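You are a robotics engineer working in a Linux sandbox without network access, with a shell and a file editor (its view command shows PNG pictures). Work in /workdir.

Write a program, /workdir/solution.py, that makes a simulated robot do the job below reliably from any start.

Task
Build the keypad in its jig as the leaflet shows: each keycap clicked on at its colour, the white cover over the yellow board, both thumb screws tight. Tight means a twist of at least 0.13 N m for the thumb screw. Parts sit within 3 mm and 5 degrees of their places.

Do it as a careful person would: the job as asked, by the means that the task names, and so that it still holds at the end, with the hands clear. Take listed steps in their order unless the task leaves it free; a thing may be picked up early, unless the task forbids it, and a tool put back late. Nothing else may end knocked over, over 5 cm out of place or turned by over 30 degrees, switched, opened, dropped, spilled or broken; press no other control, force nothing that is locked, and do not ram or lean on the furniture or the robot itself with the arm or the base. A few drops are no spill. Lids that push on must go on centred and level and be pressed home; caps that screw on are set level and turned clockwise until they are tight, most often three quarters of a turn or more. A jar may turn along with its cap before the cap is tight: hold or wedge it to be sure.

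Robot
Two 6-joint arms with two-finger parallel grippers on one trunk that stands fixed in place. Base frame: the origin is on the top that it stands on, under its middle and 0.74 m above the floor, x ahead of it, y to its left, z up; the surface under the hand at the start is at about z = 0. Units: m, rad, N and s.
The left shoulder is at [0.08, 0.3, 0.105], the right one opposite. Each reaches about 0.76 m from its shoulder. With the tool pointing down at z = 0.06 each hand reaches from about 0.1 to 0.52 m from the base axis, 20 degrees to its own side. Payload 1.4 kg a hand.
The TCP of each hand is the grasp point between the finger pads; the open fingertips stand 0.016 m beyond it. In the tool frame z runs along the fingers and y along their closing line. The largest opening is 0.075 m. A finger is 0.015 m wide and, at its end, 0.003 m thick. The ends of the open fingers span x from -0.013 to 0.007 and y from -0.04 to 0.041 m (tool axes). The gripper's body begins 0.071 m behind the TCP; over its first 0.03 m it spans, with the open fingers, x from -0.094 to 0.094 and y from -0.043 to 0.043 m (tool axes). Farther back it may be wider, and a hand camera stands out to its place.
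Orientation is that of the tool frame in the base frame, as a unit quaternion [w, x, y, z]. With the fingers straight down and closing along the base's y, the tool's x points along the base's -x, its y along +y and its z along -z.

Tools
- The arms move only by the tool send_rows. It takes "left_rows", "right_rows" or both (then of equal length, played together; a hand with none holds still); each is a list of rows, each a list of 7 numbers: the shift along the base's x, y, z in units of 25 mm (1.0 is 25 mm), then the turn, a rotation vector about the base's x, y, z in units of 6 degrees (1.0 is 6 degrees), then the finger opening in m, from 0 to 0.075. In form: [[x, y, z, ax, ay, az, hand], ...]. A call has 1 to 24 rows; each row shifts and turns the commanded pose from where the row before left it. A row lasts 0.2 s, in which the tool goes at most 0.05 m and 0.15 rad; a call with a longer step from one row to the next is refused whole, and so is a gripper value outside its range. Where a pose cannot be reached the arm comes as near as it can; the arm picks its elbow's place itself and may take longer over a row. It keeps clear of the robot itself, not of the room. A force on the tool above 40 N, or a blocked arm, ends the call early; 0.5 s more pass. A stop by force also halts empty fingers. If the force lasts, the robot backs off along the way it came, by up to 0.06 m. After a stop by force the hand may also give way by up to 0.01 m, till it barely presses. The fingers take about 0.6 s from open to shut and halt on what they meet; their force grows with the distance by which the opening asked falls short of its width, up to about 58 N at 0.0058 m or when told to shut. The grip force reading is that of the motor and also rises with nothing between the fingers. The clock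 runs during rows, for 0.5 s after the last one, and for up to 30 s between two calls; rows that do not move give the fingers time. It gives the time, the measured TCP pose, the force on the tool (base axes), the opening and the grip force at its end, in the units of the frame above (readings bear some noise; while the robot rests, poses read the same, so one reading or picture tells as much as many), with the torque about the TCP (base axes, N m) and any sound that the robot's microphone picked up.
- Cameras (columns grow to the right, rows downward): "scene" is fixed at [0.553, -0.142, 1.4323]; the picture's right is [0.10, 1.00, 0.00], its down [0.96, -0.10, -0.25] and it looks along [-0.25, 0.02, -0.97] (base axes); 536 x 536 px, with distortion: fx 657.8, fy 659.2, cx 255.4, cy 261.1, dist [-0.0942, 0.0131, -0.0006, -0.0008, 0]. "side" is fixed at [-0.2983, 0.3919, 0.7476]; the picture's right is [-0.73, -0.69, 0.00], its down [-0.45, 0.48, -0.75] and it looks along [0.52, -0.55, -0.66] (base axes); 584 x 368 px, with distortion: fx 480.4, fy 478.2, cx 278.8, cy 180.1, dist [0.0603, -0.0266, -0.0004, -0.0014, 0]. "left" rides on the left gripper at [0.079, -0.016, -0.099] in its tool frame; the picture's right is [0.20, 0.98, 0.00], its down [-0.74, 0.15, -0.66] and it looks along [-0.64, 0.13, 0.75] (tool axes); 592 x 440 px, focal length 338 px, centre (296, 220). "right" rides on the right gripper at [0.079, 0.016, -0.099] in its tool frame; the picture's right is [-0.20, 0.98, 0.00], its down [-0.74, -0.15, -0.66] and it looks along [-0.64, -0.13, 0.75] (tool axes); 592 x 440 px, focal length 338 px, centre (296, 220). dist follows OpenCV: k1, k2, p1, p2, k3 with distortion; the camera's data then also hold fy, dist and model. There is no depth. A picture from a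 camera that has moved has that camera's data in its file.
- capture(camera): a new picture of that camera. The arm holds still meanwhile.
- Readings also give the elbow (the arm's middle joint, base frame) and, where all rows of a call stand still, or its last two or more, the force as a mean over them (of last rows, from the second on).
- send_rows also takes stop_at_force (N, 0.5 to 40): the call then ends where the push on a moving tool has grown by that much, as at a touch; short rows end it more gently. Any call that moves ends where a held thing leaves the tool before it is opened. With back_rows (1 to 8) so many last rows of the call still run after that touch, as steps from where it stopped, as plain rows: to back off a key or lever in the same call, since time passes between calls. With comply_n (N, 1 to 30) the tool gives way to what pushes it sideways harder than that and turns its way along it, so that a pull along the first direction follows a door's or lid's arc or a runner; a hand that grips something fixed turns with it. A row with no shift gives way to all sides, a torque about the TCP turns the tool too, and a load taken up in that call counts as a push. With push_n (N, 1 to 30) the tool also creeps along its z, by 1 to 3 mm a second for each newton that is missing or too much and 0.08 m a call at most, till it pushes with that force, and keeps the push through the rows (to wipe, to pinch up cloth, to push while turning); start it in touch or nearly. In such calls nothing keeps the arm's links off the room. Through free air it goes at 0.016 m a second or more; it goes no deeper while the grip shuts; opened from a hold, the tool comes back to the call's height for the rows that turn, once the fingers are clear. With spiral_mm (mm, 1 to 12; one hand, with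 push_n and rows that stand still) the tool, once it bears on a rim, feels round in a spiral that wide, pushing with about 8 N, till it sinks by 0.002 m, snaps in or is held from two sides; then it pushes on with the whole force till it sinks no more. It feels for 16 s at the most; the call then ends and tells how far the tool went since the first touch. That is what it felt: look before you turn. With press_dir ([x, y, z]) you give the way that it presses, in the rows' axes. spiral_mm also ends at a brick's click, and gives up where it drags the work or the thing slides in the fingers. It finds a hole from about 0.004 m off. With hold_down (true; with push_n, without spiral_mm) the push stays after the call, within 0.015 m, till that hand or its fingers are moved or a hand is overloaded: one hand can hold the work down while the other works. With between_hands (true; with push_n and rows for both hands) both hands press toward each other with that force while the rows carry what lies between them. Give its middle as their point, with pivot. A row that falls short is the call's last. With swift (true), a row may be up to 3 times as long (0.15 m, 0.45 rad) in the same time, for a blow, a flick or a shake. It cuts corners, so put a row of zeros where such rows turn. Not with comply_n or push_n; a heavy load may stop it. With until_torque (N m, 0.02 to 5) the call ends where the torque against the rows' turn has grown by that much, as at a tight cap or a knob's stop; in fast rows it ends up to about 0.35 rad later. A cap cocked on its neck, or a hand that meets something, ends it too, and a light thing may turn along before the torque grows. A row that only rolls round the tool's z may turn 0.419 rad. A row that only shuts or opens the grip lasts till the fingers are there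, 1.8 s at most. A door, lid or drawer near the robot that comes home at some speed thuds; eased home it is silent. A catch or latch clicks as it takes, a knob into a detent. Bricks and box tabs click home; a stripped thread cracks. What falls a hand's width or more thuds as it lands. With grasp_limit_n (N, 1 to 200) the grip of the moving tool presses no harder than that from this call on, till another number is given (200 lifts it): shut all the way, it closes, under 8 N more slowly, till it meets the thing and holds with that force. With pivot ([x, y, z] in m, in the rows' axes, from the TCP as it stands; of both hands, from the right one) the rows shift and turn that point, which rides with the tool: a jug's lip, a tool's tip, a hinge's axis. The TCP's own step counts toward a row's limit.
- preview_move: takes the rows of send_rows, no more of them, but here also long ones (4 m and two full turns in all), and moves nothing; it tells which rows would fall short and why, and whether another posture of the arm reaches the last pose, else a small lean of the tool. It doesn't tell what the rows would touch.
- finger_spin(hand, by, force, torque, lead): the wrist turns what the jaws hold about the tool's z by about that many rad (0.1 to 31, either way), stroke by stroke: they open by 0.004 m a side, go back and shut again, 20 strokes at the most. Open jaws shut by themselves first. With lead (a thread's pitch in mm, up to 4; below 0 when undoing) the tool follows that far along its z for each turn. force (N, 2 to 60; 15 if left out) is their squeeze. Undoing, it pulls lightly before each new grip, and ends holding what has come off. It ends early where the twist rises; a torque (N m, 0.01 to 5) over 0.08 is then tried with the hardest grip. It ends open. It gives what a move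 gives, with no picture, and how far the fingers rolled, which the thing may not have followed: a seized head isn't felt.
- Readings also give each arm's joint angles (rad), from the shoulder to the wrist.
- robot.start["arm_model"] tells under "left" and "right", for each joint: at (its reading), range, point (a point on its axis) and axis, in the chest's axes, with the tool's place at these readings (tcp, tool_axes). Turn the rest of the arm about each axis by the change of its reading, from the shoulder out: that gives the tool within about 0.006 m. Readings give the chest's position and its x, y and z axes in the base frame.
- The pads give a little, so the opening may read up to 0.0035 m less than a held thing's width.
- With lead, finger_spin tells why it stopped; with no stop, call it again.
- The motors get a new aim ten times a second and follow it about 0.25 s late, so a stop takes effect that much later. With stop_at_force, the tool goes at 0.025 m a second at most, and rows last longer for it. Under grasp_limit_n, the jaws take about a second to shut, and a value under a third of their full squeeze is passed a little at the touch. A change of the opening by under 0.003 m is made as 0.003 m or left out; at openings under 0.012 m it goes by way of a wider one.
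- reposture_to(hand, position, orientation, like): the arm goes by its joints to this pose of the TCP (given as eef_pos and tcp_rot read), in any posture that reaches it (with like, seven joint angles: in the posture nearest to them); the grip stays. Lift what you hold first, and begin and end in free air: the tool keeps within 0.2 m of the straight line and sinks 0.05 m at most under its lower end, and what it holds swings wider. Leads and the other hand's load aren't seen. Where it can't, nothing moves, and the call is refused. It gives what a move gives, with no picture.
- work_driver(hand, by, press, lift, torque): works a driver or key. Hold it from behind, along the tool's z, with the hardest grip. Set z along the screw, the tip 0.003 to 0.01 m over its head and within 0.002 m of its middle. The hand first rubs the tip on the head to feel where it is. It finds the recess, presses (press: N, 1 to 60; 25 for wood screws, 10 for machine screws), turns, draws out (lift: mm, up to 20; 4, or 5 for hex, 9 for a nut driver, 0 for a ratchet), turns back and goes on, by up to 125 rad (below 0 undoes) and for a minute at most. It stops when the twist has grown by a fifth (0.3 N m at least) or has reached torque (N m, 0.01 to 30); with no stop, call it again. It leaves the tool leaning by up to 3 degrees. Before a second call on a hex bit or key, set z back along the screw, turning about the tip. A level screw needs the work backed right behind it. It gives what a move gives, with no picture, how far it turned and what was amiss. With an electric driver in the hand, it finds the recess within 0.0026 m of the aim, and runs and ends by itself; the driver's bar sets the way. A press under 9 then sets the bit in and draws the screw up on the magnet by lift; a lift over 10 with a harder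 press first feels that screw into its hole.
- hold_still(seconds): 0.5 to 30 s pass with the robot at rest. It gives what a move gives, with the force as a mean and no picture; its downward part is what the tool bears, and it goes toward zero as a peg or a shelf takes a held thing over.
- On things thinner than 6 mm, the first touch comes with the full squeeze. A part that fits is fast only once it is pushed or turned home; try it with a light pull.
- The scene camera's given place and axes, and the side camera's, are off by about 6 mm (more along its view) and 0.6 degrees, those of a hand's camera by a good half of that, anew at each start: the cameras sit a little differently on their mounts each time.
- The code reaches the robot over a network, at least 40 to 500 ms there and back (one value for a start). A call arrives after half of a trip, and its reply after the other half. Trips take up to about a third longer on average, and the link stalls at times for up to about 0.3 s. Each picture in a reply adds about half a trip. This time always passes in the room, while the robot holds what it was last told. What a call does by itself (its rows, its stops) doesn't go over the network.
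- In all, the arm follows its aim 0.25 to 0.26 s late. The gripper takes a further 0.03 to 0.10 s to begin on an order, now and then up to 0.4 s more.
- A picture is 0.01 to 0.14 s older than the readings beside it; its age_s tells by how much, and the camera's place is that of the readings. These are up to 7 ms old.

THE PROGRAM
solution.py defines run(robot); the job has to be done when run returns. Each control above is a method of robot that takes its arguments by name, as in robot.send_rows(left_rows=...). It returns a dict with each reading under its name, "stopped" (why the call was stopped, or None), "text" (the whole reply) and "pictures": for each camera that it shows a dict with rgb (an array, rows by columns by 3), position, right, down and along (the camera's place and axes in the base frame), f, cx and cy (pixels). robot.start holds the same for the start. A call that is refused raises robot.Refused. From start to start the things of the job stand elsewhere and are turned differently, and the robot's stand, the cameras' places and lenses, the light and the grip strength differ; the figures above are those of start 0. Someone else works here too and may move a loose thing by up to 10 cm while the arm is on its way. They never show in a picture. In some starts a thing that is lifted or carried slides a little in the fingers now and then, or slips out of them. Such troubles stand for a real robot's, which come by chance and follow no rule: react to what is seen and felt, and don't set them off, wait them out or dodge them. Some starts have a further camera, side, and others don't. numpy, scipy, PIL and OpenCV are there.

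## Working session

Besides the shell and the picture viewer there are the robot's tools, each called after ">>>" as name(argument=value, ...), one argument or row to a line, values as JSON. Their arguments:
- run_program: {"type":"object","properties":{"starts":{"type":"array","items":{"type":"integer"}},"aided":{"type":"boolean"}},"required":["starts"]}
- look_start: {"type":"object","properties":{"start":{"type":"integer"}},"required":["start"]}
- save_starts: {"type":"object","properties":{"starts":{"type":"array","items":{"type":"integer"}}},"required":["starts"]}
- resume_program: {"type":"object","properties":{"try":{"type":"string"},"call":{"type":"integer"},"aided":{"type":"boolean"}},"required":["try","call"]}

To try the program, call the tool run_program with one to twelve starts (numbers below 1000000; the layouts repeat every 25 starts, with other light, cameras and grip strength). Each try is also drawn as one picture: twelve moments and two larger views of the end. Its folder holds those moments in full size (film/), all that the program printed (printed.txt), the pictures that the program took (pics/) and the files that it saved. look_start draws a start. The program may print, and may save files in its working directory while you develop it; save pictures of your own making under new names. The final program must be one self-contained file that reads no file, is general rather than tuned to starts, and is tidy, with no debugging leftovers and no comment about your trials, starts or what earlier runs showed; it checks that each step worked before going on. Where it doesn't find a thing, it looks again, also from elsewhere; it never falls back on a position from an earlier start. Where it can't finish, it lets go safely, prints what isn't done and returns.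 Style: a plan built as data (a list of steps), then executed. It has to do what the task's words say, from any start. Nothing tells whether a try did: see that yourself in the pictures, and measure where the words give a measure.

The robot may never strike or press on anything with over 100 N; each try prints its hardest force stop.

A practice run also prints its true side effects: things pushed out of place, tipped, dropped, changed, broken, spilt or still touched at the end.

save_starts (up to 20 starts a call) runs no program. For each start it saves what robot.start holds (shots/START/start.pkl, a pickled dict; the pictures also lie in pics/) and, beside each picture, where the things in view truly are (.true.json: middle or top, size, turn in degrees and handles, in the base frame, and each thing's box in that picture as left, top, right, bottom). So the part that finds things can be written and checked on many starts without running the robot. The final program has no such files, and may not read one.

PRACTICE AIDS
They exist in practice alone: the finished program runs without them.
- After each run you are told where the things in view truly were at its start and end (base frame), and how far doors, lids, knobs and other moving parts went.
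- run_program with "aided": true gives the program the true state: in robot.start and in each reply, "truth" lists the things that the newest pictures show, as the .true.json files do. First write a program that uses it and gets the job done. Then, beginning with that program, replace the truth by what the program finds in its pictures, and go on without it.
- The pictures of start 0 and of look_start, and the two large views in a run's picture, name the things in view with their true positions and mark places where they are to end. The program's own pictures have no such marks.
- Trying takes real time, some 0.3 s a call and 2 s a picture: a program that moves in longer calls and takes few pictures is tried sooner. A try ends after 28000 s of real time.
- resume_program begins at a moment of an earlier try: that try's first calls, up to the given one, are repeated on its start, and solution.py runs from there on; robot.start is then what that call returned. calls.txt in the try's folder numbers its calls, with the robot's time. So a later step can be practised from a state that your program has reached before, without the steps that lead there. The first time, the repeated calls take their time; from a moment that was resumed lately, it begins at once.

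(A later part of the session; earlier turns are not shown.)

```bash
cd /workdir; ls; ls src src_final_a dev; diff -r src src_final_a; cat dev/force.py dev/run_c.py; cat dev/mk.sh
```

```text
__pycache__
ck
dev
final_a.py
pics
runs
shots
solution.py
src
src_bak_0700
src_bak_1000
src_bak_1520
src_final_a
start0
dev:
_a.py
_e.py
an1.py
an2.py
an3.py
an4.py
an5.py
an6.py
an7.py
an8.py
ba.py
base.py
cas.py
ck.py
debug.py
dm.py
drop.py
dropcfg.py
ed.py
ex.py
expl_head.py
fl.py
fl2.py
force.py
h1.py
h2.py
h3.py
idt.py
keep.py
keep2.py
keepdata.py
keepfit.py
keepfit2.py
kin0.py
lg.sh
maps.py
mc.py
mk.sh
models.py
mont.py
mv.py
nf.py
nodrop.py
ortho.py
run1.py
run_c.py
s86.py
screwset.py
sk.py
survey_body.py
sv.py
syn.py
t25.py
tab.py
tab2.py
topple.py
tp.py
trace.py
ts.py
w.py
worlds
x1.py
x2.py

src:
00_head.py
10_geometry.py
20_shapes.py
30_vision.py
40_kinematics.py
50_parts.py
60_arm.py
70_world.py
72_search.py
74_planner.py
80_job.py
90_run.py

src_final_a:
00_head.py
10_geometry.py
20_shapes.py
30_vision.py
40_kinematics.py
50_parts.py
60_arm.py
70_world.py
72_search.py
74_planner.py
80_job.py
90_run.py
diff -r src/50_parts.py src_final_a/50_parts.py
106d105
<     rolls: tuple = (0.0,)  # How far the closing line may be off level.
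118d116
<     makeshifts: tuple = ()  # Bites that only serve to bring it within better reach.
144,146c142,143
<              tuple(Bite(0.056, tips, (0.072, 0.065), ALONG) for tips in (0.008, 0.017)), hover=0.05,
<              makeshifts=(Bite(0.056, 0.009, (0.07,), (0.0, 0.05, -0.05, 0.095, -0.095), (0.0, 0.16, -0.16)),))
< SCREW = Kind("thumb screw", Shape(screw_solids(), 1.0), 0.025, (Bite(0.018, 0.015, (0.034, 0.027)),), 0.018, 0.025)
---
>              [Bite(0.056, tips, (0.072, 0.065), ALONG) for tips in (0.008, 0.017)], hover=0.05)
> SCREW = Kind("thumb screw", Shape(screw_solids(), 1.0), 0.025, [Bite(0.018, 0.015, (0.034, 0.027))], 0.018, 0.025)
148c145
<                      (Bite(0.015, 0.007, (0.031, 0.024)),), 0.008, 0.025) for colour in KEY_COLOURS}
---
>                      [Bite(0.015, 0.007, (0.031, 0.024))], 0.008, 0.025) for colour in KEY_COLOURS}
diff -r src/70_world.py src_final_a/70_world.py
9c9
<     A vague one has to be inspected where it lies. A stray one is askew, on other things or in the fingers."""
---
>     A vague one has to be inspected where it lies. Of a stray one, askew on other things, only the middle is known."""
diff -r src/74_planner.py src_final_a/74_planner.py
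22c22
< def holds(kind, bold=False):
---
> def holds(kind):
24,25c24,25
<     for choice, bite in enumerate(kind.bites + kind.makeshifts * bold):
<         for yaw, along, lean, roll in product((0, np.pi)[:2 - kind.round], bite.places, LEANS, bite.rolls):
---
>     for choice, bite in enumerate(kind.bites):
>         for yaw, along, lean in product((0, np.pi)[:2 - kind.round], bite.places, LEANS):
27,28c27,28
<             yield ((lean / 0.3) ** 2 + (along / 0.045) ** 2 + (roll / 0.1) ** 2 + 6 * choice, bite,
<                    tips @ pose(rotation=turn((roll, 0, 0)) @ turn((0, -lean, 0)) @ DOWN) @ pose((0, 0, -TIP)))
---
>             yield ((lean / 0.3) ** 2 + (along / 0.045) ** 2 + 6 * choice, bite,
>                    tips @ pose(rotation=turn((0, -lean, 0)) @ DOWN) @ pose((0, 0, -TIP)))
61c61
<     """What one arm has to keep clear of while the other is parked; a bold arm gives the leaflet no extra berth."""
---
>     """What one arm has to keep clear of while the other is parked."""
63,64c63,64
<     def __init__(self, world, arm, other, walls, bold=False):
<         self.arm, self.walls, self.berth = arm, ConvexHull(walls).equations, 0.0 if bold else 0.008
---
>     def __init__(self, world, arm, other, walls):
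>         self.arm, self.walls = arm, ConvexHull(walls).equations
87,88c87,88
<             *(gap(LEAFLET.shape, into, whole) - self.berth if thing.kind is LEAFLET
<               else gap(thing.kind.shape, into, low) for thing, into in self.things if thing is not without)])
---
>             *(gap(LEAFLET.shape, into, whole) - 0.008 if thing.kind is LEAFLET else gap(thing.kind.shape, into, low)
>               for thing, into in self.things if thing is not without)])
209,210d208
<     if thing.stray and not kind.round:  # A makeshift grip is not one to go far with.
<         costs += 12 * norm(spots[:, :2, 3] - thing.place[:2, 3], axis=1)
239c237
< def plan_move(rooms, thing, goal, spots, bold=False):
---
> def plan_move(rooms, thing, goal, spots):
271c269
<         choice = slanted_holds(kind) if kind.round and not upright(thing.T) else holds(kind, bold)
---
>         choice = slanted_holds(kind) if kind.round and not upright(thing.T) else holds(kind)
277,278c275
<     options = [(put.cost, take, goal, put) for take in takes if ready and take.bite in kind.bites
<                for put in finishing([take])]
---
>     options = [(put.cost, take, goal, put) for take in takes if ready for put in finishing([take])]
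diff -r src/80_job.py src_final_a/80_job.py
61c61
<     def room(self, arm, bold=False):
---
>     def room(self, arm):
63c63
<         return Room(self.world, arm, self.other(arm), np.vstack([self.table, self.bulk]), bold)
---
>         return Room(self.world, arm, self.other(arm), np.vstack([self.table, self.bulk]))
306d305
<         thing.stray |= bite in kind.makeshifts
318c317
<         if thing not in self.look(arm) and not (kind.round or thing.stray):
---
>         if thing not in self.look(arm) and not kind.round:
418,422c417,418
<         for bold in (False, True):
<             leg = plan_move([self.room(arm, bold) for arm in self.arms], thing, goal, lambda: self.spots(thing), bold)
<             if leg:
<                 break
<         else:
---
>         leg = plan_move([self.room(arm) for arm in self.arms], thing, goal, lambda: self.spots(thing))
>         if not leg:
# ---- dev only: force a makeshift grip on the cover
_holds,_plan=holds,plan_move
def plan_move(rooms,thing,goal,spots,bold=False):
    global holds
    if thing.kind is COVER and not thing.holder and not DBG.get('forced'):
        DBG['forced']=True
        tang=abs(unit(thing.T[:2,3]-shoulder('left')[:2])@thing.T[:2,0])<0.8
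        def holds(kind,bold=False):
            return (h for h in _holds(kind,bold) if not bold or h[1] in kind.makeshifts and (abs(h[2][2,1])>0.1 if tang else abs(apply(h[2],(0,0,TIP))[0])>0.09))
        try: leg=_plan(rooms,thing,goal,spots,True)
        finally: holds=_holds
        log('FORCED','roll' if tang else 'end',leg and (leg[0].hold.round(3).tolist(),fmt(leg[1])))
        if leg: return leg
    return _plan(rooms,thing,goal,spots,bold)
def run(robot):
    import traceback,resource
    RES=None
    SKIP=('keycap','thumb')
    job,first=load_ck(robot,*RES) if RES else (Job(Spy(robot)),0)
    DBG['job']=job
    for n,(name,skill,args) in list(enumerate(PLAN))[first:]:
        if any(s in name for s in SKIP): continue
        t0=_time.process_time(); log('STEP',name); DBG['quiet']=n<3; done=False
        try:
            done=job.carry_out(getattr(Job,skill.__name__),args)
            if not done: log('GIVE UP'); job.give_up()
        except Exception as e: log(traceback.format_exc()); print('EXC',repr(e))
        if not done: print('FAILED',name); break
        with open(f'ck{DBG["calls"]:04d}.pkl','wb') as f: _P(f).dump((job,n+1))
        log('CK',f'cpu {_time.process_time()-t0:.0f} clock {DBG.get("clock")}')
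    print('calls',DBG['calls'],'cpu',int(_time.process_time()),'MB',resource.getrusage(0).ru_maxrss//1000)
_rec=Job.recover
def _r(self):
    import sys; log('TROUBLE',sys.exc_info()[1]); DBG['quiet']=False; return _rec(self)
Job.recover=_r
#!/bin/bash
# usage: mk.sh body.py  -> solution.py from the src parts plus a body
cd /workdir; cat src/[0-8]*.py "$@" > solution.py; python3 -m py_compile solution.py
```

```bash
cd /workdir; ls runs | tail -20; grep "FORCED\| pick \| put \|TROUBLE" runs/047_*/log.txt | cut -c1-220 | head -100
```

```text
045_start523
045_start524
046_start612
046_start613
046_start614
046_start615
046_start616
046_start617
046_start618
046_start619
046_start620
046_start621
046_start622
046_start623
047_start509
047_start515
047_start518
047_start523
047_start613
047_start620
runs/047_start509/log.txt:  23  pick case [195.4 176.5 0.0 yaw 107.0 tilt 0.0] left bite 0.056 cost 0.0 lean -0
runs/047_start509/log.txt:  31  put case [334.9 169.9 8.1 yaw -90.4 tilt 0.0] 0.008 cost 2.0 tool x [-0.01, -1.0, 0.0]
runs/047_start509/log.txt:  46  pick board [209.6 516.1 13.0 yaw -59.4 tilt 0.0] left bite 0.046 cost 1.0 lean 0
runs/047_start509/log.txt:  56  put board [334.8 169.2 26.1 yaw -90.4 tilt 0.0] 0.0055 cost 2.3 tool x [0.01, 1.0, 0.0]
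runs/047_start509/log.txt:  69 STEP put on the cover
runs/047_start509/log.txt:  69 FORCED end ([[0.985, -0.0, -0.174, 0.098], [-0.0, -1.0, 0.0, -0.0], [-0.174, 0.0, -0.985, 0.026], [0.0, 0.0, 0.0, 1.0]], '[400.0 510.0 0.0 yaw -120.0 tilt 0.0]')
runs/047_start509/log.txt:  69  pick cover [528.7 531.7 0.0 yaw -149.0 tilt 0.0] left bite 0.056 cost 19.3 lean -10
runs/047_start509/log.txt:  80  put cover [430.0 570.0 0.0 yaw 150.0 tilt 0.0] 0.0 cost 0.1 tool x [-0.85, 0.49, -0.17]
runs/047_start509/log.txt:  98  pick cover [430.6 570.5 0.0 yaw 150.0 tilt 0.0] left bite 0.056 cost 0.2 lean 0
runs/047_start509/log.txt: 111  put cover [334.4 170.1 20.1 yaw -90.4 tilt 0.0] 0.008 cost 0.8 tool x [0.01, 1.0, 0.0]
runs/047_start515/log.txt:  23  pick case [109.2 72.7 0.0 yaw 99.6 tilt 0.0] left bite 0.056 cost 0.5 lean -0
runs/047_start515/log.txt:  31  put case [329.4 118.4 8.0 yaw -90.1 tilt 0.0] 0.008 cost 1.8 tool x [-0.0, -1.0, 0.0]
runs/047_start515/log.txt:  46  pick board [276.4 321.6 13.0 yaw -117.7 tilt 0.0] left bite 0.046 cost 1.3 lean 10
runs/047_start515/log.txt:  55  put board [329.6 118.3 26.0 yaw -90.2 tilt 0.0] 0.0055 cost 2.0 tool x [0.01, 0.98, 0.17]
runs/047_start515/log.txt:  68 STEP put on the cover
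runs/047_start515/log.txt:  68 FORCED roll ([[-1.0, 0.0, 0.0, 0.0], [0.0, 0.987, 0.159, -0.003], [0.0, 0.159, -0.987, 0.025], [0.0, 0.0, 0.0, 1.0]], '[280.0 510.0 0.0 yaw 45.0 tilt 0.0]')
runs/047_start515/log.txt:  68  pick cover [403.4 396.6 0.0 yaw -88.2 tilt 0.0] left bite 0.056 cost 15.0 lean -0
runs/047_start515/log.txt:  79 TROUBLE there is no way to bring the cover to its place
runs/047_start515/log.txt:  80 TROUBLE there is no way to bring the cover to its place
runs/047_start515/log.txt:  80 TROUBLE there is no way to bring the cover to its place
runs/047_start515/log.txt:  80 TROUBLE there is no way to bring the cover to its place
runs/047_start515/log.txt:  80 TROUBLE there is no way to bring the cover to its place
runs/047_start515/log.txt:  80 TROUBLE there is no way to bring the cover to its place
runs/047_start515/log.txt:  80 TROUBLE there is no way to bring the cover to its place
runs/047_start515/log.txt:  80 TROUBLE there is no way to bring the cover to its place
runs/047_start515/log.txt:  80 TROUBLE there is no way to bring the cover to its place
runs/047_start518/log.txt:  23  pick case [178.6 -102.3 -0.0 yaw -53.5 tilt 0.0] right bite 0.056 cost 0.1 lean 0
runs/047_start518/log.txt:  31  put case [341.9 -130.1 8.1 yaw -89.6 tilt 0.0] 0.008 cost 1.7 tool x [0.01, -1.0, -0.0]
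runs/047_start518/log.txt:  44  pick board [226.0 172.2 13.0 yaw -51.3 tilt 0.0] right bite 0.046 cost 1.9 lean 10
runs/047_start518/log.txt:  52  put board [341.8 -130.4 26.1 yaw -89.6 tilt 0.0] 0.0055 cost 2.3 tool x [-0.01, 0.98, 0.17]
runs/047_start518/log.txt:  65 STEP put on the cover
runs/047_start518/log.txt:  65 FORCED roll ([[-1.0, 0.0, 0.0, 0.0], [0.0, 0.987, 0.159, -0.003], [0.0, 0.159, -0.987, 0.025], [0.0, 0.0, 0.0, 1.0]], '[220.0 -90.0 0.0 yaw -90.0 tilt 0.0]')
runs/047_start518/log.txt:  65  pick cover [474.9 162.7 0.0 yaw -96.1 tilt 0.0] left bite 0.056 cost 15.0 lean 0
runs/047_start518/log.txt:  76  put cover [460.0 150.0 0.0 yaw -45.0 tilt 0.0] 0.0 cost 3.5 tool x [-0.71, 0.71, -0.0]
runs/047_start518/log.txt:  94  pick cover [459.9 150.0 0.0 yaw -44.9 tilt 0.0] left bite 0.056 cost 1.8 lean -20
runs/047_start518/log.txt: 104  put cover [341.6 -129.3 20.0 yaw -89.5 tilt 0.0] 0.008 cost 0.5 tool x [-0.0, 0.94, -0.34]
runs/047_start523/log.txt:  23  pick case [185.3 169.1 0.0 yaw 97.5 tilt 0.0] left bite 0.056 cost 0.0 lean -0
runs/047_start523/log.txt:  31  put case [328.6 168.9 8.0 yaw -89.7 tilt 0.0] 0.008 cost 1.8 tool x [0.01, -1.0, 0.0]
runs/047_start523/log.txt:  46  pick board [221.0 491.8 13.0 yaw -99.3 tilt 0.0] left bite 0.046 cost 0.8 lean -0
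runs/047_start523/log.txt:  54  put board [328.4 168.8 26.0 yaw -89.7 tilt 0.0] 0.0055 cost 2.2 tool x [0.0, -1.0, 0.0]
runs/047_start523/log.txt:  67 STEP put on the cover
runs/047_start523/log.txt:  67 FORCED roll ([[-1.0, 0.0, 0.0, 0.0], [0.0, 0.987, 0.159, -0.003], [0.0, 0.159, -0.987, 0.025], [0.0, 0.0, 0.0, 1.0]], '[130.0 570.0 0.0 yaw 75.0 tilt 0.0]')
runs/047_start523/log.txt:  67  pick cover [499.9 481.7 0.0 yaw -58.8 tilt 0.0] left bite 0.056 cost 15.0 lean -0
runs/047_start523/log.txt:  78 TROUBLE there is no way to bring the cover to its place
runs/047_start523/log.txt:  79 TROUBLE there is no way to bring the cover to its place
runs/047_start523/log.txt:  80 TROUBLE there is no way to bring the cover to its place
runs/047_start523/log.txt:  81 TROUBLE there is no way to bring the cover to its place
runs/047_start523/log.txt:  81 TROUBLE there is no way to bring the cover to its place
runs/047_start523/log.txt:  81 TROUBLE there is no way to bring the cover to its place
runs/047_start523/log.txt:  81 TROUBLE there is no way to bring the cover to its place
runs/047_start523/log.txt:  81 TROUBLE there is no way to bring the cover to its place
runs/047_start523/log.txt:  81 TROUBLE there is no way to bring the cover to its place
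runs/047_start613/log.txt:  23  pick case [205.9 223.2 -0.0 yaw -77.3 tilt 0.0] left bite 0.056 cost 0.0 lean -0
runs/047_start613/log.txt:  30 TROUBLE the case slipped out of the fingers
runs/047_start613/log.txt:  40  pick case [197.8 224.3 0.0 yaw -83.3 tilt 0.0] left bite 0.056 cost 0.0 lean 0
runs/047_start613/log.txt:  50  put case [324.3 173.8 8.0 yaw -89.1 tilt 0.0] 0.008 cost 1.7 tool x [-0.02, 1.0, -0.0]
runs/047_start613/log.txt:  63  pick board [166.1 499.3 13.0 yaw -66.3 tilt 0.0] left bite 0.046 cost 0.8 lean -0
runs/047_start613/log.txt:  74  put board [324.0 174.3 26.0 yaw -89.1 tilt 0.0] 0.0055 cost 2.2 tool x [0.02, -1.0, 0.01]
runs/047_start613/log.txt:  87 STEP put on the cover
runs/047_start613/log.txt:  87 FORCED end ([[-1.0, 0.0, 0.0, -0.095], [0.0, 1.0, 0.0, 0.0], [0.0, 0.0, -1.0, 0.025], [0.0, 0.0, 0.0, 1.0]], '[370.0 570.0 0.0 yaw 15.0 tilt 0.0]')
runs/047_start613/log.txt:  87  pick cover [453.1 434.5 0.0 yaw -11.2 tilt 0.0] left bite 0.056 cost 16.5 lean -0
runs/047_start613/log.txt:  96  put cover [400.0 420.0 0.0 yaw -15.0 tilt 0.0] 0.0 cost 0.0 tool x [-0.97, 0.26, -0.0]
runs/047_start613/log.txt: 114  pick cover [399.1 419.1 0.0 yaw -15.1 tilt 0.0] left bite 0.056 cost 0.0 lean 0
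runs/047_start613/log.txt: 122  put cover [323.8 174.4 19.9 yaw -89.1 tilt 0.0] 0.008 cost 0.5 tool x [-0.02, 1.0, -0.0]
runs/047_start620/log.txt:  23  pick case [165.3 147.1 0.0 yaw -91.5 tilt 0.0] left bite 0.056 cost 0.0 lean 0
runs/047_start620/log.txt:  31  put case [335.3 171.8 8.0 yaw -89.9 tilt 0.0] 0.008 cost 1.5 tool x [-0.0, 1.0, 0.0]
runs/047_start620/log.txt:  44  pick board [171.0 486.0 13.0 yaw -102.1 tilt 0.0] left bite 0.046 cost 0.8 lean -0
runs/047_start620/log.txt:  52  put board [335.0 172.3 26.0 yaw -90.0 tilt 0.0] 0.0055 cost 2.2 tool x [-0.0, -1.0, 0.0]
runs/047_start620/log.txt:  65 STEP put on the cover
runs/047_start620/log.txt:  65 FORCED roll ([[-1.0, 0.0, 0.0, 0.0], [0.0, 0.987, 0.159, -0.003], [0.0, 0.159, -0.987, 0.025], [0.0, 0.0, 0.0, 1.0]], '[400.0 510.0 0.0 yaw 30.0 tilt 0.0]')
runs/047_start620/log.txt:  65  pick cover [462.7 575.7 -0.0 yaw -72.8 tilt 0.0] left bite 0.056 cost 15.0 lean 0
runs/047_start620/log.txt:  75  put cover [430.0 570.0 -0.0 yaw -75.0 tilt 0.0] 0.0 cost 4.0 tool x [-0.26, 0.97, 0.0]
runs/047_start620/log.txt:  93  pick cover [429.7 569.8 0.0 yaw -75.0 tilt 0.0] left bite 0.056 cost 0.2 lean 0
runs/047_start620/log.txt: 103  put cover [335.1 172.1 20.0 yaw -90.1 tilt 0.0] 0.008 cost 0.4 tool x [0.0, 1.0, 0.0]
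```

```bash
cd /workdir; cp final_a.py solution.py; cat src/74_planner.py
```

```text
# ---------------------------------------------------------------- planning

BULK = {n: Shape([(corners, "finger") for corners in solids], 25.0) for n, solids in LINK_SOLIDS.items()}
MAST = Shape([(corners, "finger") for corners in POLE], 99.0)
TIP = 0.016
EXTREMES = np.array([(-0.092, 0, -0.05, 1), (0.105, 0, -0.082, 1), (0, 0, TIP, 1)])  # Heel, camera and tips.
DETOUR = 2.5
LEANS = np.radians([0, 10, -10, 20, -20, 28, -28, 36, -36])
SLANTS = {50: 0.0, 57: 0.5, 90: 1.0, 140: 0.5, 147: 0.0}
SPINS = np.array([flat(0, 0, yaw) for yaw in np.radians(np.arange(0, 360, 15))])
SPOTS = np.mgrid[-0.2:0.5:0.03, -0.57:0.6:0.03].reshape(2, -1).T


@lru_cache(None)
def finger_points(millimetres):
    fingers = Shape(finger_solids(millimetres, heel=True), 10.0)
    return np.unique(np.vstack([fingers.corners, fingers.points]), axis=0)


def holds(kind, bold=False):
    """The ways to hold a thing, as (cost, bite, the tool's pose on it); the tool leans about its closing line."""
    for choice, bite in enumerate(kind.bites + kind.makeshifts * bold):
        for yaw, along, lean, roll in product((0, np.pi)[:2 - kind.round], bite.places, LEANS, bite.rolls):
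            tips = flat(along, 0, yaw, bite.tips + 0.005 * abs(np.sin(lean)))
            yield ((lean / 0.3) ** 2 + (along / 0.045) ** 2 + (roll / 0.1) ** 2 + 6 * choice, bite,
                   tips @ pose(rotation=turn((roll, 0, 0)) @ turn((0, -lean, 0)) @ DOWN) @ pose((0, 0, -TIP)))


def slanted_holds(kind, steepest=180):
    """The ways to hold a round thing that has toppled: the tool is at an angle to its axis."""
    for (slant, cost), side in product(SLANTS.items(), ENDS):
        if slant <= steepest:
            tips = pose(UP * kind.waist, turn((0, side * np.radians(slant), 0)) @ DOWN)
            yield cost, kind.bites[0], tips @ pose((0, 0, 0.0038 - TIP))


def guard_gap(side, frames, opening):
    """How far the hand is from where the robot stops it to keep clear of itself."""
    finger = FINGER_BALLS + (0, opening / 2, 0, 0)
    balls = np.vstack([finger, finger * (1, -1, 1, 1), HAND_BALLS * (1, SIDES[side], 1, 1)])
    points, gaps = apply(frames[6], balls[:, :3]), []
    for n, middle, half, rounding in GUARDED:
        beyond = abs((points if n is None else apply(inverse(frames[n]), points)) / MM - middle) - half
        gaps.append((norm(beyond.clip(0), axis=1) - rounding) * MM - balls[:, 3])
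    return np.min(gaps)


def above(kind, T):
    """The pose from which the tool goes down to pose T on such a thing, square to its closing line."""
    return shifted(T, (UP - T[:3, 1] * T[2, 1]) * max(kind.hover, 0.048 + TIP - T[2, 3]))


def strain(joints):
    """The cost of being near the joints' limits or far round with the wrist."""
    return np.maximum(0, 1 - slack(joints) / 0.14) ** 2 * 3 + 0.05 * joints[..., 5] ** 2


class Room:
    """What one arm has to keep clear of while the other is parked; a bold arm gives the leaflet no extra berth."""

    def __init__(self, world, arm, other, walls, bold=False):
        self.arm, self.walls, self.berth = arm, ConvexHull(walls).equations, 0.0 if bold else 0.008
        self.things = [(thing, inverse(thing.T)) for thing in world.things if not thing.holder]
        self.robot = [(BULK[n], inverse(T)) for n, T in enumerate(other.frames(other.parked)) if n in BULK]

    def gaps(self, joints, opening, load=np.zeros((0, 3)), without=None):
        """How far the arm, with a load's points in its tool frame, is from itself, the table and each obstacle."""
        frames = self.arm.frames(joints)
        fingers, body, load = (apply(frames[-1], points)
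                               for points in (finger_points(round(opening / MM)), BULK[6].points, load))
        whole = np.vstack([fingers, body, load] + [apply(frames[n], BULK[n].points) for n in (2, 3, 4)])
        low = whole[whole[:, 2] < 0.1]

        def gap(shape, into, points):
            return shape.distance(apply(into, points)).min(initial=1.0)

        return np.array([
            guard_gap(self.arm.side, link_frames(self.arm.side, joints), opening) - 0.003,
            guard_gap(self.arm.side, frames, opening),
            min(3 * fingers[:, 2].min(), body[:, 2].min() - 0.004, load[:, 2].min(initial=1.0)),
            min(gap(BULK[n], inverse(frames[n]), load) for n in (0, 2)),
            -(whole[:, :2] @ self.walls[:, :2].T + self.walls[:, 2]).max(),
            MAST.distance(whole).min() - 0.005,
            min(gap(shape, into, whole[::2]) for shape, into in self.robot) - 0.03,
            *(gap(LEAFLET.shape, into, whole) - self.berth if thing.kind is LEAFLET
              else gap(thing.kind.shape, into, low) for thing, into in self.things if thing is not without)])

    def poses(self, kind, T, hold):
        """The tool's poses in this hold on such a thing at T, with a first guess at the cost of each."""
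        on_end = abs(T[..., 2, 2]).min() > 0.95
        poses = T[..., None, :, :] @ (SPINS[::1 if on_end else len(SPINS) // 2] if kind.round else SPINS[:1]) @ hold
        first = poses.reshape(-1, 4, 4)[0]
        raised = poses + (pose(UP * norm(above(kind, first) - first)) - np.eye(4))
        guesses = np.maximum(*(strain(joints_for(self.arm.side, each)) for each in (poses, raised)))
        return poses, np.where((poses[..., 2, :] @ EXTREMES.T).min(-1) > -0.001, guesses, np.inf)

    def cost(self, thing, T, opening):
        """The cost of coming down to pose T on the thing; infinite where that can't be done."""
        poses = np.array([T, above(thing.kind, T)])
        joints = np.vstack([[self.arm.joints_at(each, 2) for each in poses], joints_for(self.arm.side, poses)])
        least_slack, least_gap = (0.02, -0.002) if thing.holder else (0.035, 0.001)  # No grip is quite as planned.
        refused = any(abs(joints[0] - each).max() < 0.1 for each in self.arm.refused)
        if refused or slack(joints).min() < least_slack:
            return np.inf
        gaps = np.minimum(*(self.gaps(each, opening, without=thing) for each in joints[:2]))
        crowding = np.maximum(0, 1 - gaps / 0.012) ** 2
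        return strain(joints).max() + 3 * crowding.sum() if gaps.min() > least_gap else np.inf

    def stance(self, thing, T, hold, opening):
        """The best pose of the tool in this hold on the thing at T, as (cost, pose)."""
        poses, guesses = self.poses(thing.kind, T, hold)
        best = np.inf, None
        for n in np.argsort(guesses):
            if guesses[n] > min(best[0] - 0.1, 5):
                break
            cost = self.cost(thing, poses[n], opening)
            best = (cost, poses[n]) if cost < best[0] else best
        return best

    def raised(self, joints, height):
        """The joints with the tool lifted to that height, and drawn in as far as that takes."""
        posture = posture_of(self.arm.side, link_frames(self.arm.side, joints)[-1])
        for inward in np.arange(0, 0.15, 0.005):
            change = (0, -inward, max(0, height - posture[2]), 0, 0, 0)
            lifted = joints_for(self.arm.side, pose_of(self.arm.side, posture + change))
            if self.arm.slack(lifted) > 0.04:
                return lifted
        return joints

    def waypoints(self, start, goal):
        """Joint angles at random, more or less between start and goal, with the hand well up."""
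        random = np.random.default_rng(0)
        first, last = (posture_of(self.arm.side, link_frames(self.arm.side, joints)[-1]) for joints in (start, goal))
        for _ in range(250):
            posture = first + (last - first) * random.uniform(-0.1, 1.1, 6)
            posture += random.normal(0, (0.15, 0, 0, 0.1, 0.05, 0.4))
            posture[1:3] = random.uniform((0.15, 0.08), (0.42, 0.16))
            joints = joints_for(self.arm.side, pose_of(self.arm.side, posture))
            if self.arm.slack(joints) > 0.04:
                yield joints

    def route(self, start, goal, opening, load=np.zeros((0, 3)), without=None):
        """The joint angles to pass from start to goal, or None where there is no clear way."""
        ends = np.minimum(*(self.gaps(joints, opening, load, without) for joints in (start, goal)))
        least = np.minimum(0.012, ends - 0.001)

        def clear(*stops):
            passed = np.vstack([np.linspace(b, a, int(distance(a, b) / 0.03) + 1, endpoint=False)
                                for a, b in zip(stops, stops[1:])])
            return all((self.gaps(joints, opening, load, without) >= least).all()
                       for joints in np.random.default_rng(0).permutation(passed))

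        if clear(start, goal):
            return [goal]
        for height in (0.08, 0.1, 0.125, 0.15):
            stops = [start, self.raised(start, height), self.raised(goal, height), goal]
            if clear(*stops):
                return stops[1:]
        trees = [[[end]] + [[end, up] for up in [self.raised(end, 0.11)] if clear(end, up)] for end in (start, goal)]
        for joints in filter(lambda joints: clear(joints, joints), self.waypoints(start, goal)):
            links = [next((way + [joints] for way in sorted(tree, key=lambda way: distance(way[-1], joints))[:3]
                           if clear(way[-1], joints)), None) for tree in trees]
            if all(links):
                stops = links[0] + links[1][-2::-1]
                for n in range(len(stops) - 2, 0, -1):
                    if clear(stops[n - 1], stops[n + 1]):
                        del stops[n]
                return stops[1:]
            for tree, link in zip(trees, links):
                tree += [link] * bool(link)


def load_points(kind, grip):
    return apply(grip, kind.shape.points[::len(kind.shape.points) // (60 if kind.round else 400)])


@dataclass
class Grasp:
    """One arm's hold on a thing, and the pose of its tool for that at one place."""
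    room: Room
    cost: float
    bite: Bite
    hold: np.ndarray
    T: np.ndarray = None


def grasps(ways, thing, T):
    """Those of the grasps in which the thing can be held at T, with the cost of that added; the best first."""
    stances = ((way, *way.room.stance(thing, T, way.hold, min(way.bite.openings))) for way in ways)
    return sorted((replace(way, cost=way.cost + more, T=stance) for way, more, stance in stances if more < np.inf),
                  key=lambda grasp: grasp.cost)


def free_spots(world, thing, table, bare):
    """Level poses where the thing would lie clear of everything, with the cost of what is near."""
    kind = thing.kind
    others = [other for other in world.things if other is not thing and not other.holder]
    free = bare & (within(table, CELLS) > 0.03) & ~footprints(others)
    room = cv2.distanceTransform(np.uint8(free), cv2.DIST_L2, 5) * CELL
    spots = (np.array([flat(x, y) for x, y in SPOTS])[:, None] @ SPINS[:1 if kind.round else None]).reshape(-1, 4, 4)
    length = np.ptp(kind.shape.corners[:, 0]) - kind.width + 0.03 * (not kind.round)
    spines = (spots @ np.array([(along, 0, 0, 1) for along in np.linspace(-0.5, 0.5, 9) * length]).T)[:, :2]
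    rows, columns = np.int32((spines - CELLS[0, 0, :, None]) / CELL).transpose(1, 0, 2)
    margin = room[rows.clip(0, room.shape[0] - 1), columns.clip(0, room.shape[1] - 1)].min(1) - kind.width / 2
    from_feet = np.min([norm(spots[:, :2, 3] - (x, y), axis=1) for x, y, _, _ in FEET], 0)
    costs = 3 * np.maximum(0, 1 - margin / 0.04) ** 2 + 6 * np.maximum(0, 1 - from_feet / 0.22) ** 2
    if thing.stray and not kind.round:  # A makeshift grip is not one to go far with.
        costs += 12 * norm(spots[:, :2, 3] - thing.place[:2, 3], axis=1)
    rests = [rest.T @ flat(0, 0, yaw, RAISED) for rest in world.of(REST) * (kind is BOARD) for yaw in (0, np.pi)]
    return np.array([*rests, *spots[margin > 0.01]]), np.r_[np.zeros(len(rests)), costs[margin > 0.01]]


def relays(thing, takes, gives, spots, costs, tip=0):
    """Ways by a spot where one grasp ends and the next begins, as (cost, take, spot, grasp there).

    A round thing may be let go tipped by so many degrees; it then drops onto its nearest face."""
    def guess(found, places):
        return np.min([grasp.cost + grasp.room.poses(thing.kind, places, grasp.hold)[1].min(-1) for grasp in found], 0)

    takes, gives = ([grasp for n, grasp in enumerate(found) if sum(g.room is grasp.room for g in found[:n]) < 6]
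                    for found in (takes, gives))
    ends = spots
    if tip:
        spots, costs = (spots[::3, None] @ SPINS).reshape(-1, 4, 4), costs[::3].repeat(len(SPINS))
        spots, ends = (spots @ thing.kind.tipped(np.radians(angle)) for angle in (tip, 90 * round(tip / 90)))
    guesses, options = costs + guess(takes, spots) + guess(gives, ends), []
    for n in np.argsort(guesses)[:16]:
        if guesses[n] == np.inf or len(options) >= 3 and guesses[n] > min(option[0] for option in options) - 0.3:
            break
        puts, regrasps = grasps(takes, thing, spots[n]), grasps(gives, thing, ends[n])
        for put in puts[:2] * bool(regrasps):
            take = next(take for take in takes if take.hold is put.hold and take.room is put.room)
            options.append((DETOUR + costs[n] + put.cost + regrasps[0].cost, take, spots[n], put))
    return options


def plan_move(rooms, thing, goal, spots, bold=False):
    """The next leg in bringing a thing to its goal, as (grasp that takes it, where it goes, grasp there), or None."""
    kind = thing.kind

    def ways(choice):
        return [Grasp(room, *way) for way in choice for room in rooms]

    def finishing(found):
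        """The grasps in which the thing can be pressed home; the wrist gives way if the tool leans far out from it."""
        firm = [way for way in found if kind is SCREW or norm((way.hold[:3, :3] @ LINKS[5])[:2]) < 0.105]
        return grasps(firm, thing, goal)

    def best(options):
        for _, take, place, put in sorted(options, key=lambda option: option[0])[:12]:
            arm = take.room.arm
            start = arm.joints if thing.holder else arm.joints_at(above(kind, take.T))
            if take.room.route(start, arm.joints_at(above(kind, put.T)), take.bite.width,
                               load_points(kind, inverse(take.hold)), thing):
                return take, place, put

    def stages(toppled):
        """The tilts at which to set the thing down on the way, and the grasps that may take it on from there."""
        if not toppled or kind is not SCREW:
            yield 22 * toppled, finishing(ways(holds(kind)))
        if toppled:
            slanted = ways(slanted_holds(kind, 60))
            gives = finishing(slanted) if kind is SCREW else slanted
            yield from ((90, gives), (112, gives))

    if thing.holder:
        takes = [Grasp(room, 0.0, thing.bite, inverse(thing.grip)) for room in rooms if room.arm is thing.holder]
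    else:
        choice = slanted_holds(kind) if kind.round and not upright(thing.T) else holds(kind, bold)
        takes = grasps(ways(choice), thing, thing.T)
    if not takes:
        return None
    toppled = takes[0].hold[2, 2] > -0.72
    ready = not (thing.vague or thing.stray or toppled and kind is not SCREW)
    options = [(put.cost, take, goal, put) for take in takes if ready and take.bite in kind.bites
               for put in finishing([take])]
    leg = best(option for option in options if option[0] < DETOUR + (2 if thing.holder else takes[0].cost))
    for tip, gives in () if leg else stages(toppled):
        options += relays(thing, takes, gives, *spots(), tip) if gives else []
        leg = best(options)
        if leg:
            break
    return leg
```

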